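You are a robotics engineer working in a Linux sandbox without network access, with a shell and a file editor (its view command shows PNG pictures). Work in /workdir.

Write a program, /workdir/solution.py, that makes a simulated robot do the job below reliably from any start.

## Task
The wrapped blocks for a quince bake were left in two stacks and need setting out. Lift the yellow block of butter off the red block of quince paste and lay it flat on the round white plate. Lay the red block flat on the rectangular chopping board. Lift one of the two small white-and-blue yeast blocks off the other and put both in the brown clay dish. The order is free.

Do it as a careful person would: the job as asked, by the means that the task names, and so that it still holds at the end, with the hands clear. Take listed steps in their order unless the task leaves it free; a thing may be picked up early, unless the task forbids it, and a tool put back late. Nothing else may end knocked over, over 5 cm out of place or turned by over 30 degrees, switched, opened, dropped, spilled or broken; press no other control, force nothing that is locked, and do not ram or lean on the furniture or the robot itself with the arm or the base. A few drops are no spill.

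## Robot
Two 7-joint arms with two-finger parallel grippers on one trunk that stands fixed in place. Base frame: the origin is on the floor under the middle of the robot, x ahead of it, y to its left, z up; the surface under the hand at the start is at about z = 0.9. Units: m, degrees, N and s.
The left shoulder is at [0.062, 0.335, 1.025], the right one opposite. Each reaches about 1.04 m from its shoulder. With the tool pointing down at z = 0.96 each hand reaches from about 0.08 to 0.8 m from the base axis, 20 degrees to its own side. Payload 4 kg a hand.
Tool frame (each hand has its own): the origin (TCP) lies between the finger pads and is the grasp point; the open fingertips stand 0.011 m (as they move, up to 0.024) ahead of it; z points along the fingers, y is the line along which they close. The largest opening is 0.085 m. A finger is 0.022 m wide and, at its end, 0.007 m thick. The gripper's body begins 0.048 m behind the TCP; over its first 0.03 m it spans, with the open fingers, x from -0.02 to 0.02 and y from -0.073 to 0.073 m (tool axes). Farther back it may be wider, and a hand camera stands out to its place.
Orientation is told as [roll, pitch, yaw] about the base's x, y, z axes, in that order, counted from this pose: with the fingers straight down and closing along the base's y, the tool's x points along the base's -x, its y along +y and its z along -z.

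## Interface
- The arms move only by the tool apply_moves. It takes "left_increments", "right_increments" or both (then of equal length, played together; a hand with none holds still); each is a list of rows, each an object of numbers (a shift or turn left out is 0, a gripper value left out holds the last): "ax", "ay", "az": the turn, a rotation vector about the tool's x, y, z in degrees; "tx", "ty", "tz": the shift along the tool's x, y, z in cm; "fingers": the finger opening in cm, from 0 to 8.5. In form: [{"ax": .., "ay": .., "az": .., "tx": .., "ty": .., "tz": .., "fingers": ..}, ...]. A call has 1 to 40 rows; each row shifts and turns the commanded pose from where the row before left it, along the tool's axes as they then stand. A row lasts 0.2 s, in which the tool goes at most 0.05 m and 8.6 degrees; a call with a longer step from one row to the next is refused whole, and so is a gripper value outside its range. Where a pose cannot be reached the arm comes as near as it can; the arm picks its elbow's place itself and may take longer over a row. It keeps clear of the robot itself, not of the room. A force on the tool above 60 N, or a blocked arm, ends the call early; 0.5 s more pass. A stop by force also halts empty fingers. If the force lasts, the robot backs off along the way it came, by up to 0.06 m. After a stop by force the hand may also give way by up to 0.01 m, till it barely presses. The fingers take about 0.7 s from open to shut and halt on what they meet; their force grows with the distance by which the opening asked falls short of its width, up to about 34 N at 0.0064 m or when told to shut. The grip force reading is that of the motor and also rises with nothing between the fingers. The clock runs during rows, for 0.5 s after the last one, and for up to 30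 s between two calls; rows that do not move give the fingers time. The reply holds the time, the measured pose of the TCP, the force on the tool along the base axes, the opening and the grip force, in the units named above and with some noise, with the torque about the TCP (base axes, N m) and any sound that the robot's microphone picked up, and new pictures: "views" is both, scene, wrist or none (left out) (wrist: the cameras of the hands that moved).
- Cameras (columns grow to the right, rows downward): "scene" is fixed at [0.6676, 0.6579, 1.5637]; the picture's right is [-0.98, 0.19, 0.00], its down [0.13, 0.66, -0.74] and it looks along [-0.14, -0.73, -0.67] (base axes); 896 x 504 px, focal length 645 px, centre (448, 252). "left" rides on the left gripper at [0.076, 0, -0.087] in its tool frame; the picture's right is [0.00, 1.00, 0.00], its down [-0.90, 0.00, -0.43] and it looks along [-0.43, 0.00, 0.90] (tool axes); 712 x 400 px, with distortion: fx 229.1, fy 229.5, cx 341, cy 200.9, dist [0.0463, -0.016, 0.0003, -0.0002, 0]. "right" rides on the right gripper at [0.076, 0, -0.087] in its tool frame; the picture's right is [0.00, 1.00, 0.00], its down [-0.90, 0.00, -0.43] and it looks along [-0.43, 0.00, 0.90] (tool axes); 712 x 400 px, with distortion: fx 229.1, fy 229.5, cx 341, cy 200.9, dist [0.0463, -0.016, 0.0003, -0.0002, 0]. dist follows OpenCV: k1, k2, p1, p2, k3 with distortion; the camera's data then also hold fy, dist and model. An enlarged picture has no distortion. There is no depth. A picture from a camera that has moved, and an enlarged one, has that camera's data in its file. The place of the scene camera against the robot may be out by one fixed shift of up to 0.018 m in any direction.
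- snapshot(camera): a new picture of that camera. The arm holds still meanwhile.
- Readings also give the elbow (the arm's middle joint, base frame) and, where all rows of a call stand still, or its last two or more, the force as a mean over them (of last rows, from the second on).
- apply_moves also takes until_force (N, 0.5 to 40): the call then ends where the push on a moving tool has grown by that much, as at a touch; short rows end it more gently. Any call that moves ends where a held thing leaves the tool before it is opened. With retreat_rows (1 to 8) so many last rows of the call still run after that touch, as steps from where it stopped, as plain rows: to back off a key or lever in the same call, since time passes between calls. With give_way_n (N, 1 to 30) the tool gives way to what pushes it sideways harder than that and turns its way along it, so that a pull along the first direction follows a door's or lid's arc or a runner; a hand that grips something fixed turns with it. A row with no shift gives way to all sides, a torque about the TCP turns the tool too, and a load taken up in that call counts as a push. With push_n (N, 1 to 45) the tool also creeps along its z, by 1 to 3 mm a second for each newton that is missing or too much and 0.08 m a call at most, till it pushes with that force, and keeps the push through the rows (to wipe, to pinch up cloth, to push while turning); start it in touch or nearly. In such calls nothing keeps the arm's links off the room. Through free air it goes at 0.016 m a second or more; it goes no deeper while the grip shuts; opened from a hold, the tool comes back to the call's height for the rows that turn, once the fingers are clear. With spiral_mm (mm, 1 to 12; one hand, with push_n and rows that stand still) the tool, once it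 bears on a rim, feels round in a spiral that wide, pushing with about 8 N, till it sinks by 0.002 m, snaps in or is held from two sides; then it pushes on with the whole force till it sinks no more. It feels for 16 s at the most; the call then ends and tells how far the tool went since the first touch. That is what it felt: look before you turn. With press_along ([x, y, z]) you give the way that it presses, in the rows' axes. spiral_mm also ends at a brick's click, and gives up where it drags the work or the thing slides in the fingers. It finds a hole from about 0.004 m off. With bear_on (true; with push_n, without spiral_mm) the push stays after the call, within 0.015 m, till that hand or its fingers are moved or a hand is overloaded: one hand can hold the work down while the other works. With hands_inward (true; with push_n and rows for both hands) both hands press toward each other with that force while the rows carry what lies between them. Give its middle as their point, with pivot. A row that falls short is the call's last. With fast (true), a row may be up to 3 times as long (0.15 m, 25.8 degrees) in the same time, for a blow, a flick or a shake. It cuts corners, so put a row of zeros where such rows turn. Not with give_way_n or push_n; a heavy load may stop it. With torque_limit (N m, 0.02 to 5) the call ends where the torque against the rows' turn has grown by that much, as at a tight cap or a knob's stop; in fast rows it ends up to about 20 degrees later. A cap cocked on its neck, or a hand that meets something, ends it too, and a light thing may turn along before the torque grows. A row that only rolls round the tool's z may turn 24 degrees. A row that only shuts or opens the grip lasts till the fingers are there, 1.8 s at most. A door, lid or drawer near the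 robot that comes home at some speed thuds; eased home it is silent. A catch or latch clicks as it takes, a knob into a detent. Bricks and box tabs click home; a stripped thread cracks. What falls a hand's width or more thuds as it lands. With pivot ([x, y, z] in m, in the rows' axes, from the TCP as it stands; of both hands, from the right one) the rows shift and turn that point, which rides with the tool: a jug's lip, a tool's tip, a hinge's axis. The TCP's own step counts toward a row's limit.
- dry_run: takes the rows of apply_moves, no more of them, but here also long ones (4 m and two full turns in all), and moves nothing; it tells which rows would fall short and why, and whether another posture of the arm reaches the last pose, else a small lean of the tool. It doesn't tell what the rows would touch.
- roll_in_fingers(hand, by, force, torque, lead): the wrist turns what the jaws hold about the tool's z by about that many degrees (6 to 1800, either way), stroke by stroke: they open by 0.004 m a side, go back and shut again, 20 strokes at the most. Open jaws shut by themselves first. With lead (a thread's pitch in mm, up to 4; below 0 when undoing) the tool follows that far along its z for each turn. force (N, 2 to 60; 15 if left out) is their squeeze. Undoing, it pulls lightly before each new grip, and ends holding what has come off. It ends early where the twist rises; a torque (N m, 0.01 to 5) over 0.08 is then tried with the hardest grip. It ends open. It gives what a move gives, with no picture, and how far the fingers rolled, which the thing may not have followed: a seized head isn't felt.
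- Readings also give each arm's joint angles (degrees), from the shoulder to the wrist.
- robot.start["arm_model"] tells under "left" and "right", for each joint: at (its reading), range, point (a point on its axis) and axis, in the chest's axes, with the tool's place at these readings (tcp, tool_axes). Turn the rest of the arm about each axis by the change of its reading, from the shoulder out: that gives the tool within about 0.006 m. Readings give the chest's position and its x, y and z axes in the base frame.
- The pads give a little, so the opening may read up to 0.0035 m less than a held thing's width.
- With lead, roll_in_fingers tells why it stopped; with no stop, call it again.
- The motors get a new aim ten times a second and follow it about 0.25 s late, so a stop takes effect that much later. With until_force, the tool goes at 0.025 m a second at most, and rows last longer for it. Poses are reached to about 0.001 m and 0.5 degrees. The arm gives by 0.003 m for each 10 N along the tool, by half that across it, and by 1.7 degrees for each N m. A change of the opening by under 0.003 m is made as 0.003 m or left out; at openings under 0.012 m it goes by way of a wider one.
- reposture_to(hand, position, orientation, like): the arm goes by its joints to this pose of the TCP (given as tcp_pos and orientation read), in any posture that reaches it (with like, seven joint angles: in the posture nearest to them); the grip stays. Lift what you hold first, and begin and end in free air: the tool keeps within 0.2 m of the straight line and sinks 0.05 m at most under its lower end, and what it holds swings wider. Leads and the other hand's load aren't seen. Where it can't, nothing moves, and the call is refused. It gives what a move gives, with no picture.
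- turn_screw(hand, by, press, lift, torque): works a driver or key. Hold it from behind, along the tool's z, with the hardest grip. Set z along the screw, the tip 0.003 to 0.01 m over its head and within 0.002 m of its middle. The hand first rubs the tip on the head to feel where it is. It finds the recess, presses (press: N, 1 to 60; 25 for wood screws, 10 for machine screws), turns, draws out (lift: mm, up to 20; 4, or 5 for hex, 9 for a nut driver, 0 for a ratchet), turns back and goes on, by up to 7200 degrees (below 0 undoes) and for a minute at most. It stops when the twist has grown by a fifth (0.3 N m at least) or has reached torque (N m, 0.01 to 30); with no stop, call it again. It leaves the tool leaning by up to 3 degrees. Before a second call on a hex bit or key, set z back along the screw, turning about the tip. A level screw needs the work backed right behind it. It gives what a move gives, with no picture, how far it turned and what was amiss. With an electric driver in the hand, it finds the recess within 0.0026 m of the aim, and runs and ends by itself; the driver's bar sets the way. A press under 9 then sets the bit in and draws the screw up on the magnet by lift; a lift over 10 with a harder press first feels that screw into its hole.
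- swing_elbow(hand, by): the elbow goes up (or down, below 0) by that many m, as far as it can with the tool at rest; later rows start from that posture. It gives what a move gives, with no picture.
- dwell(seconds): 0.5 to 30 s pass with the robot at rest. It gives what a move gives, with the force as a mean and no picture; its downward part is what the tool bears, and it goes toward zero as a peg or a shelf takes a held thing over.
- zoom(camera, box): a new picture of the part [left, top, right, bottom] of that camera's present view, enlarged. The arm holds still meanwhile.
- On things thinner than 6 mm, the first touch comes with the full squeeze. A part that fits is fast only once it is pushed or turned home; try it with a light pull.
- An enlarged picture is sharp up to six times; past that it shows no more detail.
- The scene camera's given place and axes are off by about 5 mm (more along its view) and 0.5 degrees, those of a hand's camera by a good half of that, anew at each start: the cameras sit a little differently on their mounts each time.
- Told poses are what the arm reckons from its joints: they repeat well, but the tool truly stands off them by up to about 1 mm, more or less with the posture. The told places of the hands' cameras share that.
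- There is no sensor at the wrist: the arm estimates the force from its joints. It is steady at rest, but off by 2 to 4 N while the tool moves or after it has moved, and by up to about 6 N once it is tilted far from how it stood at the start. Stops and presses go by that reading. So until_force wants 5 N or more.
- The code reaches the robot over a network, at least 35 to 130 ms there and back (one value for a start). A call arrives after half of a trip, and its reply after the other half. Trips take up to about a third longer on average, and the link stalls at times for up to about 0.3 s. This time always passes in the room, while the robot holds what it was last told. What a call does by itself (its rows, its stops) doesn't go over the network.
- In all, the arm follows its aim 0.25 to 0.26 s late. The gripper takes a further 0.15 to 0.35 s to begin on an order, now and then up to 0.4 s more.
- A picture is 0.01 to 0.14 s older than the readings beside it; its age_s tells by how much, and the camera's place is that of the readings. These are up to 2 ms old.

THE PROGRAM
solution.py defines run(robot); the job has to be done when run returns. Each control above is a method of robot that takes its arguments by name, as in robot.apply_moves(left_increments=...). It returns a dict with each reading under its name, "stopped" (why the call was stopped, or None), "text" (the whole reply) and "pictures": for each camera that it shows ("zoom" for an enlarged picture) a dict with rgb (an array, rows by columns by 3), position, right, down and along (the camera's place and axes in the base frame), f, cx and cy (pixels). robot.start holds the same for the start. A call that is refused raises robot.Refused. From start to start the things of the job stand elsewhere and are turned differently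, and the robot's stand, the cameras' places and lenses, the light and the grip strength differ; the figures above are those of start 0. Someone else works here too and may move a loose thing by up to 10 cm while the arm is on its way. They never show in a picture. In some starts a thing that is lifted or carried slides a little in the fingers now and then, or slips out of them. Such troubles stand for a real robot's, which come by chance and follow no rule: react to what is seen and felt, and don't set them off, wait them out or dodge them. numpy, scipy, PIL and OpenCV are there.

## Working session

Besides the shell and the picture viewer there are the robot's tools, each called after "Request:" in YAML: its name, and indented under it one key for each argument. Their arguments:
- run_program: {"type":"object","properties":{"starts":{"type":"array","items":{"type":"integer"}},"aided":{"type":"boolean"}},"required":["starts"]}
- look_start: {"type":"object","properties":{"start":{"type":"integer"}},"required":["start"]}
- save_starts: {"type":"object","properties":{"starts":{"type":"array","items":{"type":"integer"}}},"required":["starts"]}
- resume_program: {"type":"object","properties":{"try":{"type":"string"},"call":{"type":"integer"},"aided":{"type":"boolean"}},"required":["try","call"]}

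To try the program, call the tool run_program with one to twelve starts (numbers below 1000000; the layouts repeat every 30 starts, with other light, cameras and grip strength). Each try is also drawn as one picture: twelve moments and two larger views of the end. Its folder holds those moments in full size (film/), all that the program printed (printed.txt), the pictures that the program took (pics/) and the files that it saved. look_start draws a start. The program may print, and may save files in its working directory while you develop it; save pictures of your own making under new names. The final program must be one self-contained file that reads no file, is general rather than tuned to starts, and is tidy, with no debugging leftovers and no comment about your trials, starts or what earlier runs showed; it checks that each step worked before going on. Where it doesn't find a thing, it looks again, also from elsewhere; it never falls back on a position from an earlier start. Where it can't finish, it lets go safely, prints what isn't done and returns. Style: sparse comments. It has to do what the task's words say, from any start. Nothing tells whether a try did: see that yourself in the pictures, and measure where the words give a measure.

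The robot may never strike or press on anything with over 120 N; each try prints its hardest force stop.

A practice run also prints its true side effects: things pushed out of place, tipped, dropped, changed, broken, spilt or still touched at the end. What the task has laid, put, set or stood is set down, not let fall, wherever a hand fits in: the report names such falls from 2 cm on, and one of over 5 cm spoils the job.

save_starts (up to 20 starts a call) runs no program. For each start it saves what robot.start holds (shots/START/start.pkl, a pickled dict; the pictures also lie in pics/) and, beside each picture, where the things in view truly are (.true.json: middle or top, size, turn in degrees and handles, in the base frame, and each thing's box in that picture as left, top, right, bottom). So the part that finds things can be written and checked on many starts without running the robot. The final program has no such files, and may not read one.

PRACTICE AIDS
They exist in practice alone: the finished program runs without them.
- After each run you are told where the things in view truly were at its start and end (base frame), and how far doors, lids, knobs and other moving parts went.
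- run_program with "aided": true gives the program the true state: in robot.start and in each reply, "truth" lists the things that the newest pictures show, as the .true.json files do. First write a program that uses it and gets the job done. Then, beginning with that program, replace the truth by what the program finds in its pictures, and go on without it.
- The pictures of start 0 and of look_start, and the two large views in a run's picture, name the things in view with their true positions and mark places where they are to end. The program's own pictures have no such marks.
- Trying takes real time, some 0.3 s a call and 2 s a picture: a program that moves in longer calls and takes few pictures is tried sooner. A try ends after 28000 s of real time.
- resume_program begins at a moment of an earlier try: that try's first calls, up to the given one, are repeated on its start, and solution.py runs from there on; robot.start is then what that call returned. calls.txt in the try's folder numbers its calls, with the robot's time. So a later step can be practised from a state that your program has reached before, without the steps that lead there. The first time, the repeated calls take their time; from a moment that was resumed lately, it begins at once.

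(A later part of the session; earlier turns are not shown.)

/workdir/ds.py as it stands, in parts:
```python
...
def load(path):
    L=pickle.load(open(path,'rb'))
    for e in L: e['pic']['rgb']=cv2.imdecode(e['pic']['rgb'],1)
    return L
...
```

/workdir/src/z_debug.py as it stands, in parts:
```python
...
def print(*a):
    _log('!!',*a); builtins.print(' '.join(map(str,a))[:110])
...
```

```bash
cd /workdir && cat src/c_arm.py src/d_plan.py
```

```text
# ---------------------------------------------------------------- arms

DOWN = np.diag([1.0, -1.0, -1.0])
FULL_OPENING = 0.085
SAFE_HEIGHT = 1.035
UPPER_ARM, FOREARM, WRIST_TO_TCP = 0.421, 0.314, 0.31
CAMERA_LEAN = 25


class Trouble(Exception):
    """A step did not work out; the block has to be looked at afresh."""


class Lost(Trouble):
    """A search for a thing did not find it."""


def attitude(heading, lean, roll=0.0):
    """Tool axes with the camera on the side of heading and the fingers leaning that way."""
    return Rotation.from_euler("ZYX", [heading, -lean, roll], degrees=True).as_matrix() @ DOWN


def angles_of(rot, near):
    heading, pitch, roll = Rotation.from_matrix(rot @ DOWN).as_euler("ZYX", degrees=True)
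    return np.array([near + wrap(heading - near), -pitch, roll])


def backed(pos, rot, distance):
    return pos - rot[:, 2] * distance, rot


def raised(pos, rot, height):
    """The pose drawn back along the fingers till the TCP is at least that high."""
    return backed(pos, rot, max(0.0, height - pos[2]) / max(-rot[2, 2], 0.5))


class Arm:
    def __init__(self, robot, side):
        self.robot, self.side = robot, side
        sign = 1 if side == "left" else -1
        self.shoulder = np.array([0.062, 0.335 * sign, 1.025])
        self.rest = np.array([0.3, 0.35 * sign, 1.28]), attitude(-12 * sign, 38)
        self.angles = np.array([-sign * robot.start[side + "_joint angles"][6], 0, 0])
        self.read(robot.start)
        self.lens = robot.start["pictures"][side]
        self.trim = 0.0
        self.eye = self.rot.T @ (self.lens["position"] - self.pos)
        self.eye_axes = np.array([self.lens[k] for k in ("right", "down", "along")]) @ self.rot

    def read(self, reply):
        self.pos = np.array(reply[self.side + "_tcp_pos"])
        turned = Rotation.from_euler("xyz", reply[self.side + "_orientation"], degrees=True)
        self.rot = turned.as_matrix() @ np.diag([-1.0, 1.0, -1.0])
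        self.angles = angles_of(self.rot, self.angles[0])
        self.opening = reply[self.side + "_gripper_width"]
        self.squeeze = reply[self.side + "_gripper_force"]

    def strain(self, pos, rot):
        """Zero for an easy pose, more near the arm's limits, infinite beyond them."""
        to_wrist = pos - WRIST_TO_TCP * rot[:, 2] - self.shoulder
        span = np.linalg.norm(to_wrist)
        twist = abs(wrap(bearing(rot[:, 0]) - bearing(to_wrist)))
        if not 0.29 < span < 0.718 or twist > 140:
            return np.inf
        droop = np.arccos((span ** 2 + FOREARM ** 2 - UPPER_ARM ** 2) / (2 * span * FOREARM))
        slope = np.arcsin(to_wrist[2] / span) - droop
        forearm = toward(bearing(to_wrist)) * np.cos(slope) + UP * np.sin(slope)
        bend = np.degrees(np.arccos(np.clip(forearm @ rot[:, 2], -1, 1)))
        if bend > 110:
            return np.inf
        return 2 * ramp(span, 0.66, 0.718) ** 2 + ramp(twist, 20, 140) + ramp(bend, 25, 5)

    def play(self, rows, **options):
        for first in range(0, len(rows), 40):
            reply = self.robot.apply_moves(**{self.side + "_increments": rows[first:first + 40]}, **options)
            self.read(reply)
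            if reply["stopped"]:
                return reply["stopped"]
        return None

    def move(self, way, step=0.04, touch=None):
        """Go through the poses. With touch (N), stop at a contact and tell whether there was one."""
        rows, pos, angles = [], self.pos, self.angles
        for goal, rot in way:
            shift, swing = goal - pos, angles_of(rot, bearing(goal - self.shoulder)) - angles
            count = int(np.ceil(max(np.linalg.norm(shift) / step, abs(swing).sum() / 8, 1)))
            for i in range(count):
                before, after = (attitude(*(angles + swing * k / count)) for k in (i, i + 1))
                spin = Rotation.from_matrix(before.T @ after).as_rotvec(degrees=True)
                values = [*(before.T @ shift * 100 / count), *spin]
                rows.append(dict(zip(("tx", "ty", "tz", "ax", "ay", "az"), map(float, values))))
            pos, angles = goal, angles + swing
        stopped = self.play(rows, **({"until_force": touch} if touch else {}))
        if stopped and touch and "left the tool" not in stopped:
            return True
        if stopped:
            raise Trouble(stopped)
        if np.linalg.norm(self.pos - pos) > 0.008 or abs(self.angles - angles).max() > 5:
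            raise Trouble(f"the {self.side} arm fell short")
        return False

    def travel(self, pos, rot):
        """Go to a pose by way of a height that clears all the blocks."""
        way = [(pos, rot)]
        if pos[2] < SAFE_HEIGHT - 0.002:
            way.insert(0, raised(pos, rot, SAFE_HEIGHT))
        if self.pos[2] < SAFE_HEIGHT - 0.002:
            way.insert(0, raised(self.pos, self.rot, SAFE_HEIGHT))
        self.move(way)

    def park(self):
        if np.linalg.norm(self.pos - self.rest[0]) > 0.01 or abs(self.rot - self.rest[1]).max() > 0.05:
            self.travel(*self.rest)

    def set_fingers(self, opening):
        self.play([{"fingers": float(100 * np.clip(opening, 0, FULL_OPENING))}])

    def hover(self, eye):
        """Bring the camera as near to that place as the arm reaches, looking down."""
        heading = bearing(eye - self.shoulder)
        rot = attitude(heading, CAMERA_LEAN)
        pos = eye - rot @ self.eye
        while apart(pos, self.shoulder) > 0.5 and self.strain(pos, rot) > 1:
            pos = pos - 0.01 * toward(heading)
        self.travel(pos, rot)

    def look(self, point, radius):
        """An enlarged picture of what lies within radius of the point."""
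        height, width = self.lens["rgb"].shape[:2]
        local = self.eye_axes @ (self.rot.T @ (point - self.pos) - self.eye)
        scale = self.lens["f"] / max(local[2], 0.05)
        half = min(radius * scale / height, 0.5) * np.array([width, height])
        middle = np.clip(local[:2] * scale + [self.lens["cx"], self.lens["cy"]], half, [width, height] - half)
        box = [int(v) for v in (*(middle - half), *(middle + half))]
        picture = self.robot.zoom(camera=self.side, box=box)["pictures"]["zoom"]
        return View(picture, self.pos, self.rot, self.opening, self.trim)


# ---------------------------------------------------------------- planning

CARRY_CLEARANCE = 0.035
TIPPING_ROLL = 50
HEIGHT_DOUBT = 0.013
STACKED_AT = {"butter": SIZE["quince"][2], "yeast": SIZE["yeast"][2]}


@dataclass
class Grip:
    pos: np.ndarray
    rot: np.ndarray
    width: float
    opening: float = FULL_OPENING


@lru_cache(maxsize=64)
def hand_points(opening):
    boxes = hand_boxes(opening)
    return np.vstack([lattice(low, high, 0.008 if high[2] > -0.03 else 0.02) for low, high in boxes])


def clearance(points, others):
    return min([points[:, 2].min() - COUNTER] + [thing.gap(points).min() for thing in others])


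def hand_clearance(pos, rot, width, opening, others):
    """The least room round the hand on its way in or out, and with the fingers shut."""
    states = [(width, 0.0)] + [(opening, back) for back in (0.0, 0.015, 0.03, 0.05)]
    points = np.vstack([hand_points(round(gape, 3)) - UP * back for gape, back in states])
    return clearance(pos + points @ rot.T, [t for t in others if apart(t.pos, pos) < 0.32])


def floor_of(thing):
    """The height at which something rests on or in the thing."""
    return COUNTER + PROFILE[thing.kind][1][1] if thing.kind in PROFILE else thing.top


def distance_outside(thing, point):
    """How far the point lies outside the thing's footprint, below zero within it."""
    footprint = cv2.convexHull(thing.hull()[:, :2].astype(np.float32))
    return -cv2.pointPolygonTest(footprint, (float(point[0]), float(point[1])), True)


def height_over_support(block, others):
    """How far the block's underside is above what may bear it."""
    floors = [floor_of(t) for t in others if distance_outside(t, block.pos) < 0]
    floors.append(COUNTER + STACKED_AT.get(block.kind, 0))
    return block.bottom - max([COUNTER] + [floor for floor in floors if floor < block.bottom + HEIGHT_DOUBT])


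def oddness(block, others):
    """How unlikely it is that a block lies so: leaning, on a narrow face or borne by nothing."""
    if block.tilt > 1:
        return 0.06 if any(t.gap(block.hull()).min() < 0.008 for t in others) else 0.25
    return 0.04 * (block.upright_axis != 2) + 0.12 * (abs(height_over_support(block, others)) > HEIGHT_DOUBT)


def lies_flat(block):
    return block.kind == "yeast" or block.upright_axis == 2


def lies_in(block, place):
    """Whether the block rests wholly on or in the place, and flat where that is asked."""
    if abs(block.bottom - floor_of(place)) > HEIGHT_DOUBT:
        return False
    if place.kind == "dish":
        return apart(block.pos, place.pos) < 0.045
    if not lies_flat(block) or block.tilt > 9:
        return False
    if place.kind == "plate":
        return apart(block.pos, place.pos) < 0.018
    return all(distance_outside(place, corner) < -0.01 for corner in block.hull()[::13])


def grips(block):
    """Ways to take the block from above, each with a cost."""
    k = block.upright_axis
    up = block.rot[:, k] * np.sign(block.rot[2, k])
    height = block.size[k]
    closing = [j for j in range(3) if j != k and block.size[j] < 0.075] if lies_flat(block) else [2]
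    for j, sign, lean, shallower in itertools.product(closing, (1, -1), (25, 35, 45, 12, 0), (0, 0.006, 0.012)):
        width, across = block.size[j], sign * block.rot[:, j]
        ahead = np.cross(up, across)
        cos, sin, _ = toward(lean)
        tip = fingertip_lead(width) * cos + 0.011 * sin
        rise = max(tip + 0.005 - height / 2, height / 2 - 0.034 * cos + 0.02 * sin) + shallower
        if not lies_flat(block):
            rise = height / 2 + tip - 0.028 + shallower / 2
        pos = block.pos + rise * up - 0.5 * rise * sin / cos * ahead
        rot = np.column_stack([ahead, across, -up]) @ turn((0, 1, 0), lean)
        yield abs(lean - CAMERA_LEAN) / 25 + 100 * shallower + 40 * (width - min(block.size)), Grip(pos, rot, width)


def spots(block, place, others):
    """Where the block may be set down: cost, position and the hand's heading."""
    if place.kind == "plate":
        return [(0.0, place.pos, heading) for heading in range(-150, 180, 15)]
    if place.kind == "board":
        square = bearing(place.rot[:, 0])
        return [(15 * nearer + (0.6 if off % 90 else 0), place.pos - [nearer, 0, 0], square + off)
                for nearer in (0, 0.012, 0.024) for off in range(0, 360, 15)]
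    mates = [t for t in others if t.kind == "yeast" and apart(t.pos, place.pos) < 0.07]
    found = []
    for side, radius in itertools.product(range(0, 360, 10), (0.02, 0.023, 0.026, 0.029) if mates else (0.023,)):
        pos = place.pos + radius * toward(side)
        room = 0.056 - np.hypot(radius + 0.019, 0.016)
        for mate in mates:
            rim = lattice((-0.02, -0.019, 0), (0.02, 0.019, 0), 0.007) @ turn(UP, side).T
            room = min(room, mate.gap(rim + [*pos[:2], mate.pos[2]]).min())
        if room > 0.002:
            costs = {180: 0.0, 0: 0.3, 90: 0.8, 270: 0.8} if mates else {0: 0.0, 180: 0.3}
            found += [(cost - 400 * room, pos, side + off) for off, cost in costs.items()]
    return found


def set_downs(arm, block, pos, rot, place, others):
    """Hand poses, each with a cost, that rest a block held so on its place.

    A block that stands on a narrow face is leant over where it stood, to settle flat when let go.
    """
    k = block.upright_axis
    up = rot.T @ block.rot[:, k] * np.sign(block.rot[2, k])
    level = attitude(0, np.degrees(np.arctan2(up[0], -up[2])))
    local = (block.hull() - pos) @ rot
    if lies_flat(block):
        floor = floor_of(place)
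        options = [(cost, spot, turn(UP, heading) @ level) for cost, spot, heading in spots(block, place, others)]
    else:
        floor = COUNTER
        options = [(20 * far, block.pos + far * toward(way), turn(UP, heading) @ turn((1, 0, 0), roll) @ level)
                   for far, way in [(0, 0)] + list(itertools.product((0.05, 0.1), (-90, -45, 0, 45, 90)))
                   for heading in range(-90, 91, 30) for roll in (-TIPPING_ROLL, TIPPING_ROLL)]
    for cost, spot, new_rot in options:
        hull = local @ new_rot.T
        new_pos = np.append(spot[:2] - hull[:, :2].mean(0), floor - hull[:, 2].min())
        cost += max(arm.strain(new_pos, new_rot), arm.strain(new_pos + 0.07 * UP, new_rot))
        if cost < np.inf:
            yield cost, new_pos, new_rot


def best_set_down(arm, block, pos, rot, width, place, others):
    """The cheapest set-down with room for the hand: cost, position and axes, or None."""
    for cost, new_pos, new_rot in sorted(set_downs(arm, block, pos, rot, place, others), key=lambda s: s[0])[:80]:
        if not lies_flat(block):
            spot = new_pos + new_rot @ rot.T @ (block.pos - pos)
            if any(distance_outside(t, spot) < 0.085 for t in others):
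                continue
        if hand_clearance(new_pos, new_rot, width, width + 0.01, others) > 0.001:
            return cost, new_pos, new_rot
    return None


def best_grip(arm, block, place, others):
    """The easiest grip with which this arm can both take the block and set it down, or None."""
    options = [(cost + max(arm.strain(g.pos, g.rot), arm.strain(g.pos + 0.07 * UP, g.rot)), g)
               for cost, g in grips(block)]
    workable = []
    for cost, grip in sorted(options, key=lambda o: o[0]):
        if cost == np.inf or len(workable) == 4:
            break
        for opening in (grip.width + 0.03, grip.width + 0.02, grip.width + 0.011):
            grip.opening = min(opening, FULL_OPENING)
            room = hand_clearance(grip.pos, grip.rot, grip.width, grip.opening, others)
            if room > 0.004:
                break
        set_down = room > 0.0005 and best_set_down(arm, block, grip.pos, grip.rot, grip.width, place, others)
        if set_down:
            workable.append((cost + set_down[0] + 2 * ramp(room, 0.004, 0), grip))
    return min(workable, key=lambda w: w[0])[1] if workable else None


def carry_way(arm, block, pos, rot, others):
    """Poses that take the held block to above pos, low but clear of things even if it slides down."""
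    hang = max(arm.pos[2] - block.bottom, 0.025) + CARRY_CLEARANCE
    swing = angles_of(rot, bearing(pos - arm.shoulder)) - arm.angles
    way = []
    for share in np.linspace(0, 1, int(apart(pos, arm.pos) / 0.03) + 2):
        point = arm.pos + share * (pos - arm.pos)
        point[2] = hang + max([COUNTER] + [t.top for t in others if distance_outside(t, point) < 0.09])
        way.append((point, attitude(*(arm.angles + share * swing))))
    return way
```

```bash
cd /workdir && cat src/e_job.py src/z_debug.py build.sh sub.py sh.py ev.py
```

```text
# ---------------------------------------------------------------- the job

BLOCKS = ("butter", "quince", "first yeast", "second yeast")
WORK_MIDDLE, WORK_SPAN = np.array([0.62, 0.08, COUNTER]), 0.66
ATTEMPTS = 7
FIRM_GRIP = 16


def kind_of(name):
    return name.split()[-1]


def is_stack(thing):
    return thing.size != SIZE[thing.kind]


def cubes(stack):
    """The upper and the lower yeast block of a stack."""
    half = stack.rot[:, 2] * stack.size[2] / 4
    return [replace(stack, pos=stack.pos + s * half, size=SIZE["yeast"]) for s in (1, -1)]


class Load:
    """A block in the fingers. The print on its top, as seen when gripped, tells if it slides."""

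    def __init__(self, arm, name, block, width):
        self.arm, self.name, self.width = arm, name, width
        self.local = replace(block, pos=(block.pos - arm.pos) @ arm.rot * [1, 0, 1], rot=arm.rot.T @ block.rot)
        self.slide = np.zeros(3)
        self.face = self.pattern = None

    def block(self, slid=True):
        pos = self.arm.pos + self.arm.rot @ (self.local.pos + slid * self.slide)
        return replace(self.local, pos=pos, rot=self.arm.rot @ self.local.rot)

    def look(self):
        return self.arm.look(self.block(slid=False).pos - 0.03 * UP + 0.02 * toward(self.arm.angles[0]), 0.13)

    def remember(self):
        block, view = self.block(), self.look()
        k, half = block.upright_axis, np.array(block.size) / 2
        low, high = EDGE_RADIUS / 2 - half, half - EDGE_RADIUS / 2
        low[k] = high[k] = half[k] * np.sign(block.rot[2, k])
        face = (block.pos + lattice(low, high, half[0] / 18) @ block.rot.T - self.arm.pos) @ self.arm.rot
        self.face = face[face[:, 0] > -0.03]
        self.pattern = view.patterns(self.arm.pos + self.face[None] @ self.arm.rot.T)[0]

    def watch(self, view):
        ahead, down = lattice((-0.012, -0.004), (0.012, 0.032), 0.001).T
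        slides = np.outer(ahead, toward(self.arm.angles[0])) - np.outer(down, UP)
        likeness = view.patterns(self.arm.pos + self.face @ self.arm.rot.T + slides[:, None]) @ self.pattern
        unslid = likeness[np.hypot(ahead, down) < 0.003].max()
        if likeness.max() > 0.6:
            self.slide = slides[likeness.argmax()] @ self.arm.rot * (likeness.max() > unslid + 0.015)


class Job:
    def __init__(self, robot):
        self.arms = [Arm(robot, "left"), Arm(robot, "right")]
        self.things = {}
        self.done = set()
        self.load = None

    def others(self, *names):
        return [thing for name, thing in self.things.items() if name not in names]

    def place_for(self, name):
        return self.things[PLACE_OF[kind_of(name)]]

    def arm_for(self, *points):
        """The arm nearest to these points, with the other one out of its way."""
        near, far = sorted(self.arms, key=lambda arm: max(apart(p, arm.shoulder) for p in points))
        far.park()
        return near

    # -- finding things

    def candidates(self, name, views, middle, span, fitter=slid):
        """Fitted poses for the named thing, best first."""
        kind, others = kind_of(name), self.others(name)
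        found = [fitter(guess, views, others) for guess in guesses(kind, views, middle, span, others)]
        if kind not in PLACE_OF:
            return sorted(found, key=lambda t: -t.match)
        found = [t for t in found if abs(t.bottom - COUNTER - 0.028) < 0.042 and all(
            twin.gap((cubes(t)[0] if is_stack(t) else t).pos[None])[0] > 0.004 for twin in others if twin.kind == kind)]
        return sorted(found, key=lambda t: oddness(t, others) - t.match - 0.04 * is_stack(t))

    def note(self, name, thing):
        if is_stack(thing):
            mate = next(n for n in BLOCKS if n != name and kind_of(n) == "yeast")
            thing, self.things[mate] = cubes(thing)
        self.things[name] = thing

    def survey(self):
        """Look over the counter with both hands at rest, and note what is new or has moved."""
        views = []
        for arm in self.arms:
            arm.park()
        for arm in self.arms:
            views.append(arm.look(arm.pos + 0.25 * toward(arm.angles[0]) - 0.38 * UP, 0.32))
        for name in ("plate", "board", "dish", "butter", "quince", "first yeast"):
            known = self.things.get(name)
            if known and max(fit(known, [v], NEARLY_SLIDING, self.others(name)).match for v in views) > 0.5:
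                continue
            found = [t for v in views for t in self.candidates(name, [v], WORK_MIDDLE, WORK_SPAN)[:1]]
            best = max(found, key=lambda t: t.match + 0.1 * lies_flat(t), default=None)
            if best and best.match > (GOOD_MATCH if known else 0.5):
                self.note(name, best)
                if known and apart(known.pos, best.pos) > 0.02:
                    self.done -= {n for n in BLOCKS if name in (n, PLACE_OF[kind_of(n)])}

    def leads(self, name):
        """Places worth a close look: where the thing was last, then what wider views suggest."""
        stations = [(0.5, 0.05), (0.52, -0.25), (0.5, 0.35), (0.66, 0.05)]
        if name in self.things:
            last = self.things[name]
            yield last
            stations.insert(0, last.pos[:2] - [0.06, 0])
        for station in stations:
            arm = self.arm_for(station)
            arm.hover(np.array([*station, COUNTER + 0.36]))
            below = np.array([station[0] + 0.07, station[1], COUNTER])
            found = self.candidates(name, [arm.look(below, 0.22)], below, 0.42)
            tried = []
            for thing in found:
                if thing.match > 0.4 and len(tried) < 2 and all(apart(thing.pos, t.pos) > 0.06 for t in tried):
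                    tried.append(thing)
                    yield thing

    def locate(self, name):
        """Measure where the thing is from two close views, searching for it if need be."""
        kind = kind_of(name)
        place = self.things.get(PLACE_OF.get(kind))
        for lead in self.leads(name):
            for _ in range(3):
                arm = self.arm_for(lead.pos, (place or lead).pos)
                outward = toward(bearing(lead.pos - arm.shoulder))
                inward = np.array([0, np.sign(WORK_MIDDLE[1] - lead.pos[1]), 0])
                views = []
                for shift in (0.045 * inward - 0.09 * outward, -0.015 * outward):
                    arm.hover(np.append((lead.pos + shift)[:2], max(lead.top, COUNTER + 0.05) + 0.2))
                    views.append(arm.look(lead.pos, 0.105 if kind in PLACE_OF else 0.17))
                found = self.candidates(name, views, lead.pos, 0.18, posed if kind in PLACE_OF else slid)
                if not found or found[0].match < GOOD_MATCH:
                    break
                shifted, lead = apart(found[0].pos, lead.pos) > 0.035, found[0]
                if not shifted:
                    self.note(name, lead)
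                    self.refit_neighbours(name, views)
                    if kind in PLACE_OF:
                        self.note(name, self.settled(name, lead, views[-1]))
                    return
        self.things.pop(name, None)
        raise Lost(f"the {name} is not to be seen")

    def refit_neighbours(self, name, views):
        middle = self.things[name].pos
        for other, thing in list(self.things.items()):
            if other != name and distance_outside(thing, middle) < 0.05:
                beneath = thing.kind == "yeast" and apart(thing.pos, middle) < 0.025
                if not beneath and not self.refit(other, views) and other in BLOCKS:
                    if thing.gap(self.things[name].hull()).min() < -0.008:
                        del self.things[other]
                        self.done.discard(other)

    def refit(self, name, views):
        """Update a thing from these views, if they show it; tell whether they did."""
        thing = self.things[name]
        found = slid(thing, views, self.others(name))
        if found.match < GOOD_MATCH and thing.kind != "yeast":
            found = (self.candidates(name, views, thing.pos, 0.25) + [found])[0]
        if found.match >= GOOD_MATCH:
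            self.things[name] = found
        return found.match >= GOOD_MATCH

    def settled(self, name, block, view):
        """The block put at the height of whatever bears it, if it lies level just there."""
        drop = height_over_support(block, self.others(name))
        return block if block.tilt > 1 or abs(drop) > HEIGHT_DOUBT else at_height(block, block.pos[2] - drop, view)

    # -- moving a block

    def pick(self, name):
        block, place, others = self.things[name], self.place_for(name), self.others(name)
        for arm in sorted(self.arms, key=lambda a: max(apart(t.pos, a.shoulder) for t in (block, place))):
            grip = best_grip(arm, block, place, others)
            if grip:
                break
        else:
            raise Trouble(f"there is no room to grip the {name}")
        next(a for a in self.arms if a is not arm).park()
        arm.set_fingers(grip.opening)
        arm.travel(*raised(grip.pos, grip.rot, block.top + 0.03))

        seen = self.seen_by(arm, name)
        if apart(seen.pos, block.pos) > 0.012:
            raise Trouble(f"the {name} has moved")
        spin = seen.rot @ block.rot.T
        pos, rot = seen.pos + spin @ (grip.pos - block.pos), spin @ grip.rot
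        arm.move([raised(pos, rot, block.top + 0.028)])
        if arm.move([(pos, rot)], step=0.005, touch=8):
            if np.linalg.norm(arm.pos - pos) > 0.012:
                raise Trouble(f"the fingers met something on their way to the {name}")
            arm.move([backed(arm.pos, arm.rot, 0.003)])
        aimed, seen = seen, self.seen_by(arm, name)
        if apart(seen.pos, aimed.pos) > 0.007:
            raise Trouble(f"the {name} has moved")

        self.load = Load(arm, name, seen, grip.width)
        for overlap in (0.006, 0.009, 0.012, 0.016):
            arm.set_fingers(grip.width - overlap)
            if arm.squeeze > FIRM_GRIP:
                break
        if abs(arm.opening - grip.width + 0.001) > 0.0045 or arm.squeeze < 8:
            raise Trouble(f"the fingers did not close on the {name}")
        self.load.remember()

    def seen_by(self, arm, name):
        """The resting block as the hand's camera shows it now. Its known height trims the camera's range."""
        block, others = self.things[name], self.others(name)
        view = arm.look(block.pos, 0.085)
        found = fit(fit(block, [view], SLIDING, others, COARSE[1:]), [view], LEVEL, others)
        if found.match < GOOD_MATCH - 0.1 or abs(found.pos[2] - block.pos[2]) > 0.016:
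            raise Trouble(f"the {name} is not where it was")
        seen = self.things[name] = at_height(found, block.pos[2], view)
        arm.trim = np.clip(arm.trim + (seen.pos - found.pos) @ view.axes[2], -0.012, 0.012)
        return seen

    def carry(self, way, **options):
        """Move with the block in the hand, and keep track of it."""
        load = self.load
        try:
            touched = load.arm.move(way, **options)
        finally:
            self.things[load.name] = load.block()
        if load.arm.squeeze < 3:
            raise Trouble(f"the {load.name} has slipped out")
        return touched

    def check_load(self):
        """See how the block sits in the fingers, and where its place is now."""
        name, view = self.load.name, self.load.look()
        self.load.watch(view)
        block = self.things[name] = self.load.block()
        if lies_flat(block):
            before = self.place_for(name).pos
            self.refit(PLACE_OF[block.kind], [view])
            for other in self.done:
                if kind_of(other) == block.kind:
                    self.things[other].pos = self.things[other].pos + self.place_for(name).pos - before
                    self.refit(other, [view])

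    def put(self):
        load, arm, name = self.load, self.load.arm, self.load.name
        checked = False
        for _ in range(8):
            block, others = load.block(), self.others(name)
            plan = best_set_down(arm, block, arm.pos, arm.rot, load.width, self.place_for(name), others)
            if not plan:
                raise Trouble(f"there is no room to set the {name} down")
            _, pos, rot = plan
            if not checked or apart(pos, arm.pos) > 0.006:
                self.carry(carry_way(arm, block, pos, rot, others), step=0.031)
                self.check_load()
                checked = True
                continue
            beyond = 0.012 + max(load.block(slid=False).bottom - block.bottom, 0)
            self.carry([(np.append(pos[:2], arm.pos[2]), rot)])
            touched = (self.carry([(pos + 0.01 * UP, rot)], step=0.005, touch=7)
                       or self.carry([(pos - beyond * UP, rot)], step=0.002, touch=6))
            self.check_load()
            rests = any(lies_in(load.block(slid), self.place_for(name)) for slid in (True, False))
            if touched and (rests or not lies_flat(block)):
                self.let_go()
                return
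            checked = False
        raise Trouble(f"the {name} did not come to rest on its place")

    def let_go(self):
        arm, self.load = self.load.arm, None
        arm.set_fingers(arm.opening + 0.012)
        arm.move([backed(arm.pos, arm.rot, 0.06)], step=0.015)
        arm.set_fingers(FULL_OPENING)

    def recover(self):
        """Leave the hand empty and clear, after lowering whatever it still holds."""
        if self.load:
            arm = self.load.arm
            if arm.squeeze >= 3:
                self.carry([(np.append(arm.pos[:2], COUNTER + 0.015), arm.rot)], step=0.003, touch=6)
            self.let_go()

    def is_set_out(self, name):
        block, place = self.things[name], self.place_for(name)
        leaves_room = name != "first yeast" or "second yeast" in self.done or apart(block.pos, place.pos) > 0.015
        return lies_in(block, place) and leaves_room

    def can_grip(self, name):
        return any(best_grip(arm, self.things[name], self.place_for(name), self.others(name)) for arm in self.arms)

    def set_out(self, name):
        """Bring the block to its place and see it there. One that fell there is set down anew."""
        place = PLACE_OF[kind_of(name)]
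        fell, searches = False, 0
        for attempt in range(ATTEMPTS + 1):
            try:
                self.recover()
                if place not in self.things:
                    self.locate(place)
                self.locate(name)
                if self.is_set_out(name) and not (fell and self.can_grip(name)):
                    self.done.add(name)
                    return
                if attempt < ATTEMPTS:
                    self.pick(name)
                    fell = True
                    self.put()
                    fell = False
            except Trouble as trouble:
                print(f"{name}: {trouble}")
                searches += isinstance(trouble, Lost)
                if searches == 2:
                    return

    def run(self):
        self.survey()
        for _ in range(2):
            for name in BLOCKS:
                if name not in self.done:
                    self.set_out(name)
            self.survey()
            if len(self.done) == len(BLOCKS):
                break


def run(robot):
    job = Job(robot)
    try:
        job.run()
    except (Trouble, robot.Refused) as trouble:
        print(f"Stopped: {trouble}")
    missing = [name for name in BLOCKS if name not in job.done]
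    print("Not set out: " + ", ".join(missing) if missing else "All four blocks are set out.")


# ================= development logging only
import pickle, time, builtins, traceback
LOG, PICS, TRUTH = [], [], {}
_N = {'butter pack':'butter','quince paste pack':'quince','yeast pack':'yeast','dessert plate':'plate','clay dish':'dish','wooden board':'board'}
def _log(*a): LOG.append(' '.join(map(str,a)))
def print(*a):
    _log('!!',*a); builtins.print(' '.join(map(str,a))[:110])
def _fmt(t):
    if t is None: return 'None'
    s=f"{t.kind} {t.pos.round(4)} up{t.upright_axis}{'S' if is_stack(t) else ''} tilt{t.tilt:.0f} yaw{bearing(t.rot[:,0 if t.upright_axis else 1]):.0f} m{t.match:.2f}"
    c=TRUTH.get(t.kind)
    if c:
        b=min(c,key=lambda u:np.linalg.norm(t.pos-u['centre'])); s+=f" | err {((t.pos-b['centre'])*1000).round(1)} true yaw{b['yaw']:.0f} tilt{b['tilt']}"
    return s
class _Robot:
    def __init__(s,r): s.r=r; s.start=r.start; s.Refused=r.Refused; s.last=r.start
    def apply_moves(s,**k):
        r=s.last=s.r.apply_moves(**k); h='left' if 'left_increments' in k else 'right'
        extra=[l[:150] for l in r['text'].split('\n') if not l.startswith(('left_','right_','chest','clock','stopped','left joints','right joints'))]
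        _log('   mv',h[0],len(k[h+'_increments']),k.get('until_force',''),'t',r['clock'],r[h+'_tcp_pos'],r[h+'_orientation'],'w',r[h+'_gripper_width'],r[h+'_gripper_force'],'F',r[h+'_ft_force'],'elb',r[h+'_elbow'],'j67',r[h+'_joint angles'][5:],(r['stopped'] or '')[:70],extra or '')
        return r
    def zoom(s,**k):
        r=s.r.zoom(**k); p=dict(r['pictures']['zoom']); p['rgb']=cv2.imencode('.png',p['rgb'])[1]
        by={}
        for t in r.get('truth',[]):
            if t['name'] in _N and 'centre' in t: by.setdefault(_N[t['name']],[]).append(t)
        TRUTH.update(by)
        who=[f.name for f in traceback.extract_stack() if f.name in('survey','leads','locate','seen_by','check_load','remember')][-1:]
        _log('   pic',len(PICS),who,k['box'])
        PICS.append(dict(tag=(who+['x'])[0]+':'+k['camera'],cam='zoom',pic=p,truth=r.get('truth',[]),r={a:b for a,b in s.last.items() if a not in('pictures','truth','text','arm_model')}))
        return r
_pat=View.patterns
def _p(self,patches):
    r=_pat(self,patches); _p.last=r; return r
View.patterns=_p
_w=Load.watch
def _u(self,view):
    _w(self,view); l=_p.last@self.pattern; g=lattice((-0.012, -0.004), (0.012, 0.032), 0.001)
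    _log('   in-hand best %.2f at'%l.max(),(g[l.argmax()]*1000).round(),'unslid %.2f'%l[np.hypot(*g.T)<.003].max())
Load.watch=_u
def _trace(method):
    f=getattr(Job,method)
    def g(self,*a,**k):
        names=[x for x in a if isinstance(x,str)] or ([self.load.name] if self.load else []); t0=time.process_time()
        if method in('pick','put','set_out'): _log('>>',method,names)
        r=f(self,*a,**k)
        if method=='survey':
            for n,t in self.things.items(): _log('  survey',n,_fmt(t))
        elif method=='candidates':
            for t in r[:3]: _log('     cand',_fmt(t))
            _log('     cpu %.2f'%(time.process_time()-t0))
        elif method not in('pick','put','set_out'): _log('  ',method,r if method=='refit' else '',_fmt(self.things.get(names[0])),['trim']+[round(float(x.trim)*1000,1) for x in self.arms] if method=='seen_by' else '')
        return r
    setattr(Job,method,g)
for _m in('survey','candidates','locate','refit','seen_by','check_load','pick','put','set_out'): _trace(_m)
_run=run
def run(robot):
    try: _run(_Robot(robot))
    finally:
        pickle.dump(PICS,open('log.pkl','wb')); open('log.txt','w').write('\n'.join(LOG))
#!/bin/bash
cd /workdir; cat src/[a-e]_*.py > solution.py
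for x in "$@"; do cat src/$x.py >> solution.py; done
python3 -m py_compile solution.py
def sub(path, pairs):
    s=open(path).read()
    for a,b in pairs:
        assert s.count(a)==1,(path,a,s.count(a))
        s=s.replace(a,b)
    open(path,'w').write(s)
def cut(path, start, end, new):
    s=open(path).read(); a=s.index(start); b=s.index(end,a) if end else len(s)
    open(path,'w').write(s[:a]+new+s[b:])
"""python3 sh.py run i,j,k [kind]: pictures with true outlines, and the colour map"""
import sys
from ev import *
import ml
L=ds.load(glob.glob(f'runs/{sys.argv[1]}/log.pkl')[0]); ims=[]
for i in map(int,sys.argv[2].split(',')):
    e=L[i]; v=mkview(e); T=truth(e)
    if len(sys.argv)>3:
        k=sys.argv[3]; ims+=[(draw(v,[t for t in T if t.kind==k]),f'{i} {e["tag"]}'),(np.repeat((v.colours[k]*255).astype(np.uint8)[...,None],3,2),k)]
    else: ims.append((draw(v,[]),f'{i} {e["tag"]}'))
ml.sheet(ims,'pics/a.png',*((2,712,400) if len(ims)<=6 else (3,534,300)))
import sys,time
exec(open('src/a_head.py').read()+open('src/b_vision.py').read())
import ds,glob
def mkview(e):
    h=e['tag'].split(':')[1]; r=e['r']
    R=Rotation.from_euler('xyz',r[h+'_orientation'],degrees=True).as_matrix()@np.diag([-1.,1,-1])
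    return View(e['pic'],np.array(r[h+'_tcp_pos']),R,r[h+'_gripper_width'],0.)
def truth(e): return [Thing(t['kind'],np.array(t['centre']),turn(UP,t['yaw']),SIZE[t['kind']]) for t in ds.things(e)]
def draw(v,things):
    im=(v.rgb*255*(.6+.4*v.visible([])[...,None])).astype(np.uint8)
    for t in things:
        for p in v.project(v.outline(t)[0])[0]: cv2.circle(im,(int(p[0]),int(p[1])),2,(255,0,255),-1)
    return im
if __name__=='__main__':
  bad=[];stats={}
  for f in sorted(glob.glob('runs/00[45]*/log.pkl')):
    if 'start11' in f: continue
    L=ds.load(f)
    for i,e in enumerate(L):
        tag=e['tag']
        if not tag.startswith(tuple(sys.argv[1].split(','))) or ':' not in tag: continue
        v=mkview(e); T=truth(e); h=tag.split(':')[1]; tcp=np.array(e['r'][h+'_tcp_pos'])
        if tag.startswith('survey'): kinds=['butter','quince','plate','board'] if h=='left' else ['yeast','dish']
        elif tag.startswith('over'): kinds=[min([t for t in T if t.kind not in PLACE_OF],key=lambda t:apart(t.pos,tcp)).kind]
        else: kinds=[min([t for t in T if t.kind in PLACE_OF],key=lambda t:apart(t.pos,v.eye)-t.pos[2]*.2).kind]
        for k in kinds:
            c=[t for t in T if t.kind==k]
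            if not c: continue
            t=min(c,key=lambda t:apart(t.pos,v.eye)-t.pos[2]*.2)
            others=[o for o in T if o is not t and not(o.kind=='yeast' and k=='yeast' and apart(o.pos,t.pos)<.01)]
            t0=time.time()
            G=guesses(k,[v],(.62,.05) if tag.startswith('survey') else v.eye,.6 if tag.startswith('survey') else .2,others)
            F=[fit(g,[v],LEVEL if k in PLACE_OF else SLIDING,others) for g in G]
            if not F: print(f,i,tag,k,'NONE'); continue
            b=max(F,key=lambda x:x.match); rest=[x.match for x in F if apart(x.pos,b.pos)>.03]
            d=(b.pos-t.pos)*1000; d[2]=(b.top-t.top)*1000
            dy=(bearing(b.rot[:,0] if b.upright_axis!=0 else b.rot[:,1])-bearing(t.rot[:,0])+45)%90-45 if k not in PROFILE else 0
            stats.setdefault((tag.split(':')[0],k),[]).append([*d,dy,b.match,max(rest+[0]),time.time()-t0])
            if np.hypot(*d[:2])>6 or b.match<.7 or max(rest+[0])>b.match-.15: print(f[5:16],i,tag,k,d.round(1),round(dy),round(b.match,2),round(max(rest+[0]),2),b.size,b.upright_axis); bad.append((draw(v,[b]),f'{f[5:16]} {i} {k} {b.match:.2f}'))
  np.set_printoptions(suppress=True,precision=2,linewidth=200)
  for k,s in stats.items(): s=np.array(s); print(k,len(s),'mean',s.mean(0),'sd',s.std(0)[:4],'maxabs',abs(s).max(0)[[0,1,2,3,5]],'minmatch',s[:,4].min().round(2))
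  import ml
  if bad: ml.sheet(bad[:12],'pics/a.png',3,593,333)
```

```bash
cd /workdir && ls runs | tail -30; cat runs/010_start3/printed.txt | head -20; cut -c1-230 runs/010_start3/log.txt | grep -v "cand\|cpu" | head -30; python3 - <<'E'
import pickle
for i in range(20):
    s=pickle.load(open(f'shots/{i}/start.pkl','rb'))
    print(i,[ (s[h+'_tcp_pos'],s[h+'_joint angles'],s[h+'_elbow']) for h in('left','right')])
E
```

```text
005_start10
005_start11
005_start12
005_start2
005_start3
005_start4
005_start5
005_start6
005_start7
005_start8
005_start9
006_start13
007_start0
007_start11
008_start0
008_start11
009_start0
009_start11
009_start12
009_start5
010_start0
010_start1
010_start12
010_start14
010_start15
010_start17
010_start3
010_start7
010_start8
010_start9
Stopped: the left arm fell short
Not set out: butter, quince, first yeast, second yeast
   mv l 29  t 6.4 [0.2996, 0.3504, 1.2795] [-0.2, 38.2, 168.0] w 0.0851 0.1 F [-0.9, 1.4, 0.6] elb [0.0031, 0.6139, 1.331] j67 [99.5, -38.5]  
!! Stopped: the left arm fell short
!! Not set out: butter, quince, first yeast, second yeast
0 [([0.3341, 0.1734, 1.1852], [19.2, 1.0, -10.6, 80.0, 0.2, 99.0, 150.3], [0.068, 0.3331, 1.4459]), ([0.4253, -0.1743, 1.1505], [-1.4, 14.1, -33.2, 73.5, 7.6, 94.6, 149.6], [0.1589, -0.3391, 1.4339])]
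1 [([0.4449, 0.1149, 1.1061], [13.7, 19.2, -22.9, 73.8, 7.3, 88.5, 144.4], [0.1939, 0.3041, 1.4228]), ([0.3408, -0.16, 1.2123], [26.5, 3.2, -4.8, 72.7, 0.2, 104.0, 148.8], [0.083, -0.325, 1.4451])]
2 [([0.38, 0.2597, 1.1998], [8.8, 2.8, -3.6, 75.4, 0.1, 101.8, 167.8], [0.081, 0.3319, 1.4449]), ([0.3687, -0.0748, 1.203], [36.4, 13.3, -4.3, 62.3, 1.0, 104.4, 139.6], [0.141, -0.277, 1.434])]
3 [([0.3383, 0.3116, 1.195], [-97.0, -21.0, -64.2, 81.7, -19.8, 106.8, -151.6], [0.07, 0.1739, 1.4151]), ([0.3757, -0.0156, 1.1064], [44.9, 18.2, 0.4, 73.5, -0.2, 88.4, 135.5], [0.1571, -0.2409, 1.425])]
4 [([0.4221, 0.1823, 1.1445], [-1.8, 12.9, -31.6, 75.8, 6.7, 93.2, 151.2], [0.1499, 0.3391, 1.4361]), ([0.4166, -0.1943, 1.1058], [-24.4, 18.3, -62.5, 83.7, 16.1, 87.8, 142.4], [0.1721, -0.3901, 1.4259])]
5 [([0.4135, 0.2006, 1.1485], [-8.2, 11.2, -35.9, 77.4, 6.5, 93.5, 153.3], [0.1359, 0.3481, 1.438]), ([0.3518, -0.1343, 1.1609], [33.2, 5.2, -0.3, 79.9, -0.2, 94.9, 146.6], [0.0949, -0.3141, 1.4441])]
6 [([0.4025, 0.2226, 1.1491], [2.0, 6.9, -17.7, 80.5, 2.1, 92.9, 160.5], [0.1091, 0.334, 1.4431]), ([0.4279, -0.169, 1.1061], [-12.2, 18.0, -50.2, 80.5, 13.8, 87.7, 142.8], [0.1811, -0.364, 1.4258])]
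7 [([0.3616, 0.2849, 1.1659], [10.2, -1.1, 1.7, 85.6, 0.3, 95.5, 171.6], [0.0528, 0.3368, 1.4448]), ([0.3673, -0.0807, 1.1417], [37.5, 11.3, -1.8, 76.2, 0.3, 92.5, 140.8], [0.1279, -0.2839, 1.437])]
8 [([0.3406, 0.1596, 1.1693], [14.6, 2.7, -17.5, 81.3, 0.8, 96.1, 148.0], [0.079, 0.331, 1.445]), ([0.3703, -0.0683, 1.1435], [39.4, 12.6, -0.8, 74.2, 0.2, 93.2, 139.8], [0.1342, -0.276, 1.4352])]
9 [([0.4253, 0.1745, 1.1287], [-2.3, 14.0, -33.7, 77.6, 7.7, 90.6, 149.4], [0.1581, 0.3399, 1.4342]), ([0.439, -0.1368, 1.1384], [6.2, 18.0, -30.9, 70.6, 9.2, 93.8, 144.8], [0.1859, -0.3231, 1.4259])]
10 [([0.3136, 0.2083, 1.2166], [88.8, -8.0, 53.1, 79.4, 6.7, 105.4, 145.7], [0.0669, 0.384, 1.4419]), ([0.3716, -0.0594, 1.1664], [41.0, 13.9, 0.2, 68.3, -0.1, 97.8, 139.3], [0.1401, -0.268, 1.4331])]
11 [([0.3428, 0.1549, 1.1826], [24.9, 3.2, -7.1, 78.2, 0.4, 98.6, 148.0], [0.0829, 0.325, 1.4449]), ([0.4418, -0.1276, 1.1063], [5.9, 19.2, -32.4, 75.3, 10.1, 88.4, 142.9], [0.195, -0.3232, 1.4232])]
12 [([0.3532, 0.1294, 1.2055], [32.7, 6.8, -1.7, 70.0, 0.2, 103.3, 145.7], [0.104, 0.3082, 1.4431]), ([0.3307, -0.1792, 1.188], [27.6, 0.0, -1.3, 80.5, 0.0, 99.5, 151.1], [0.062, -0.3349, 1.446])]
13 [([0.3476, 0.1438, 1.1809], [24.1, 4.6, -9.6, 77.0, 0.8, 98.4, 146.4], [0.0918, 0.3211, 1.4441]), ([0.3585, -0.1138, 1.2014], [35.4, 8.5, -0.3, 68.7, 0.0, 102.8, 144.2], [0.114, -0.298, 1.441])]
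14 [([0.3615, 0.2839, 1.1852], [-60.9, 23.2, -103.9, 80.3, 23.2, 104.4, 142.0], [0.1259, 0.4761, 1.414]), ([0.3751, -0.0315, 1.2248], [43.6, 19.5, 0.6, 49.5, -0.2, 110.9, 136.8], [0.165, -0.2369, 1.4209])]
15 [([0.4252, 0.1747, 1.1061], [-16.4, 18.7, -55.5, 81.3, 15.3, 87.9, 141.8], [0.1819, 0.3742, 1.4251]), ([0.3235, -0.192, 1.1957], [27.1, -1.4, -0.2, 80.4, 0.0, 101.1, 152.6], [0.053, -0.3399, 1.445])]
16 [([0.4053, 0.2167, 1.151], [-5.9, 8.4, -28.7, 79.2, 4.0, 93.4, 157.8], [0.1181, 0.3417, 1.4421]), ([0.3433, -0.1541, 1.1973], [31.1, 3.5, -0.6, 75.1, 0.0, 101.4, 148.3], [0.0849, -0.3211, 1.445])]
17 [([0.3137, 0.2077, 1.2215], [42.5, -3.4, 15.5, 77.5, 1.0, 105.8, 153.3], [0.0469, 0.3498, 1.445]), ([0.3653, -0.0894, 1.1856], [36.0, 11.0, -2.8, 68.5, 0.6, 100.5, 141.4], [0.1279, -0.2872, 1.438])]
18 [([0.413, 0.2021, 1.1056], [-32.7, 24.6, -79.4, 84.7, 24.2, 90.4, 134.6], [0.197, 0.43, 1.4099]), ([0.3499, -0.1384, 1.173], [33.2, 4.9, 0.0, 78.1, 0.0, 97.1, 146.8], [0.0928, -0.3151, 1.4441])]
19 [([0.2897, 0.24, 1.236], [67.7, -10.2, 35.1, 78.7, 6.2, 109.5, 149.1], [0.0389, 0.398, 1.4402]), ([0.4551, -0.0644, 1.1372], [25.9, 23.7, -13.7, 60.5, 5.5, 96.4, 142.1], [0.2129, -0.2621, 1.4112])]
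```

```bash
cd /workdir && cat ds.py; grep -v "cpu\|   mv " runs/010_start15/log.txt | cut -c1-150 | head -50; for s in 0 12 1 7 8 9 17 14; do echo == $s; cat runs/010_start$s/printed.txt | head -8; done
```

```text
import pickle,cv2,numpy as np,glob
from scipy.spatial.transform import Rotation as Rot
NAMES={'butter pack':'butter','quince paste pack':'quince','yeast pack':'yeast','dessert plate':'plate','clay dish':'dish','wooden board':'board'}
def load(path):
    L=pickle.load(open(path,'rb'))
    for e in L: e['pic']['rgb']=cv2.imdecode(e['pic']['rgb'],1)
    return L
def things(e): return [dict(t,kind=NAMES[t['name']]) for t in e['truth'] if t['name'] in NAMES and 'centre' in t]
def proj(p,X):
    d=X-p['position']; z=d@p['along']
    return np.stack([d@p['right']/z*p['f']+p['cx'],d@p['down']/z*p['f']+p['cy']],-1)
def pts(t):
    s=np.array(t['size'])/2
    if t['kind'] in('plate','dish'):
        a=np.linspace(0,2*np.pi,32); c=np.c_[np.cos(a),np.sin(a),0*a]
        P=np.r_[c*s[0]+[0,0,s[2]],c*s[0]*.6-[0,0,s[2]]]
    else: P=np.array([[x,y,z] for x in(-1,1) for y in(-1,1) for z in(-1,1)])*s
    return Rot.from_euler('z',t['yaw'],degrees=True).apply(P)+t['centre']
   pic 0 ['survey'] [98, 8, 585, 282]
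   pic 1 ['survey'] [98, 7, 584, 281]
     cand plate [0.4523 0.3211 0.9075] up2 tilt0 yaw0 m0.86 | err [ 1.3 -1.9 -2.5] true yaw-86 tilt0
     cand plate [0.708  0.1588 0.9075] up2 tilt0 yaw-34 m0.14 | err [ 257.  -164.2   -2.5] true yaw-86 tilt0
     cand plate [ 0.3013 -0.0645  0.9075] up2 tilt0 yaw-21 m0.14 | err [-149.7 -387.5   -2.5] true yaw-86 tilt0
     cand plate [0.3034 0.0287 0.9075] up2 tilt0 yaw8 m0.21 | err [-147.6 -294.3   -2.5] true yaw-86 tilt0
     cand plate [0.7208 0.1539 0.9075] up2 tilt0 yaw-32 m0.16 | err [ 269.8 -169.1   -2.5] true yaw-86 tilt0
     cand plate [ 0.256  -0.3993  0.9075] up2 tilt0 yaw-15 m0.13 | err [-195.  -722.3   -2.5] true yaw-86 tilt0
     cand board [0.742  0.1928 0.9085] up2 tilt0 yaw52 m0.68 | err [ 2.  -3.2 -0.5] true yaw-128 tilt0
     cand board [0.2706 0.0524 0.9085] up2 tilt0 yaw90 m0.45 | err [-469.4 -143.6   -0.5] true yaw-128 tilt0
     cand board [0.4469 0.001  0.9085] up2 tilt0 yaw90 m0.33 | err [-293.1 -195.    -0.5] true yaw-128 tilt0
     cand board [0.7403 0.1976 0.9085] up2 tilt0 yaw53 m0.96 | err [ 0.3  1.6 -0.5] true yaw-128 tilt0
     cand board [ 0.2724 -0.3703  0.9085] up2 tilt0 yaw90 m0.58 | err [-4.676e+02 -5.663e+02 -5.000e-01] true yaw-128 tilt0
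     cand board [ 0.2722 -0.2111  0.9085] up2 tilt0 yaw90 m0.50 | err [-467.8 -407.1   -0.5] true yaw-128 tilt0
     cand dish [ 0.4542 -0.0422  0.92  ] up2 tilt0 yaw12 m0.20 | err [-105.8  329.8   -1. ] true yaw90 tilt0
     cand dish [0.2633 0.3185 0.92  ] up2 tilt0 yaw25 m0.08 | err [-296.7  690.5   -1. ] true yaw90 tilt0
     cand dish [0.3274 0.3278 0.92  ] up2 tilt0 yaw-4 m0.03 | err [-232.6  699.8   -1. ] true yaw90 tilt0
     cand dish [ 0.5602 -0.3712  0.92  ] up2 tilt0 yaw1 m0.94 | err [ 0.2  0.8 -1. ] true yaw90 tilt0
     cand dish [ 0.2972 -0.1506  0.92  ] up2 tilt0 yaw-8 m0.08 | err [-262.8  221.4   -1. ] true yaw90 tilt0
     cand butter [ 0.4479 -0.0189  0.97  ] up2 tilt0 yaw91 m0.54 | err [ 1.9 -8.9  0. ] true yaw-90 tilt0
     cand butter [ 0.4669 -0.0645  0.925 ] up2 tilt0 yaw90 m0.51 | err [ 20.9 -54.5 -45. ] true yaw-90 tilt0
     cand butter [ 0.4564 -0.0388  0.95  ] up2 tilt0 yaw90 m0.56 | err [ 10.4 -28.8 -20. ] true yaw-90 tilt0
     cand butter [ 0.4471 -0.0084  0.97  ] up2 tilt0 yaw89 m0.76 | err [1.1 1.6 0. ] true yaw-90 tilt0
     cand butter [0.4549 0.0086 0.95  ] up2 tilt0 yaw90 m0.74 | err [  8.9  18.6 -20. ] true yaw-90 tilt0
     cand butter [0.4651 0.0235 0.925 ] up2 tilt0 yaw89 m0.60 | err [ 19.1  33.5 -45. ] true yaw-90 tilt0
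     cand quince [0.4918 0.6668 0.925 ] up2 tilt0 yaw-11 m0.25 | err [ 45.8 676.8   0. ] true yaw0 tilt0
     cand quince [0.4797 0.6282 0.955 ] up0 tilt0 yaw162 m0.22 | err [ 33.7 638.2  30. ] true yaw0 tilt0
     cand quince [0.4834 0.6611 0.935 ] up1 tilt0 yaw-13 m0.21 | err [ 37.4 671.1  10. ] true yaw0 tilt0
     cand quince [ 0.4399 -0.0207  0.935 ] up1 tilt0 yaw-0 m0.61 | err [ -6.1 -10.7  10. ] true yaw0 tilt0
     cand quince [ 0.4254 -0.03    0.925 ] up2 tilt0 yaw91 m0.45 | err [-20.6 -20.    0. ] true yaw0 tilt0
     cand quince [ 0.4162 -0.0445  0.935 ] up1 tilt0 yaw96 m0.38 | err [-29.8 -34.5  10. ] true yaw0 tilt0
     cand yeast [ 0.4364 -0.1415  0.96  ] up2S tilt0 yaw100 m0.65 | err [-9.6 28.5  8. ] true yaw-90 tilt0
     cand yeast [ 0.443  -0.1644  0.938 ] up2S tilt0 yaw117 m0.61 | err [ -3.    5.6 -14. ] true yaw-90 tilt0
     cand yeast [ 0.4467 -0.1795  0.9205] up2 tilt0 yaw16 m0.63 | err [ 0.7 -9.5  3.5] true yaw-90 tilt0
     cand yeast [ 0.445 -0.171  0.938] up2S tilt0 yaw91 m0.99 | err [ -1.  -1. -14.] true yaw-90 tilt0
     cand yeast [ 0.4383 -0.1795  0.96  ] up2S tilt0 yaw84 m0.86 | err [-7.7 -9.5  8. ] true yaw-90 tilt0
     cand yeast [ 0.4458 -0.1713  0.938 ] up2S tilt0 yaw-169 m0.74 | err [ -0.2  -1.3 -14. ] true yaw-90 tilt0
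  survey plate plate [0.4523 0.3211 0.9075] up2 tilt0 yaw0 m0.86 | err [ 1.3 -1.9 -2.5] true yaw-86 tilt0
  survey board board [0.7403 0.1976 0.9085] up2 tilt0 yaw53 m0.96 | err [ 0.3  1.6 -0.5] true yaw-128 tilt0
  survey dish dish [ 0.5602 -0.3712  0.92  ] up2 tilt0 yaw1 m0.94 | err [ 0.2  0.8 -1. ] true yaw90 tilt0
  survey butter butter [ 0.4471 -0.0084  0.97  ] up2 tilt0 yaw89 m0.76 | err [1.1 1.6 0. ] true yaw-90 tilt0
  survey quince quince [ 0.4399 -0.0207  0.935 ] up1 tilt0 yaw-0 m0.61 | err [ -6.1 -10.7  10. ] true yaw0 tilt0
  survey second yeast yeast [ 0.445  -0.171   0.9205] up2 tilt0 yaw91 m0.99 | err [-1.  -1.   3.5] true yaw-90 tilt0
  survey first yeast yeast [ 0.445  -0.171   0.9555] up2 tilt0 yaw91 m0.99 | err [-1.  -1.   3.5] true yaw-90 tilt0
>> set_out ['butter']
   pic 2 ['locate'] [187, 0, 581, 221]
   pic 3 ['locate'] [147, 75, 535, 292]
     cand butter [ 0.4471 -0.0112  0.977 ] up2 tilt0 yaw90 m0.51 | err [ 1.1 -1.2  7. ] true yaw-90 tilt0
     cand butter [ 0.4471 -0.0112  0.977 ] up2 tilt0 yaw90 m0.51 | err [ 1.1 -1.2  7. ] true yaw-90 tilt0
     cand butter [ 0.4555 -0.0116  0.9663] up1 tilt6 yaw90 m0.67 | err [ 9.5 -1.6 -3.7] true yaw-90 tilt0
== 0
first yeast: the fingers did not close on the first yeast
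first yeast: stopped in row 5 (right hand): the held thing left the tool; the commanded pose is now the measur
second yeast: stopped in row 6 (right hand): the held thing left the tool; the commanded pose is now the measu
All four blocks are set out.
== 12
All four blocks are set out.
== 1
All four blocks are set out.
== 7
All four blocks are set out.
== 8
All four blocks are set out.
== 9
All four blocks are set out.
== 17
All four blocks are set out.
== 14
All four blocks are set out.
```

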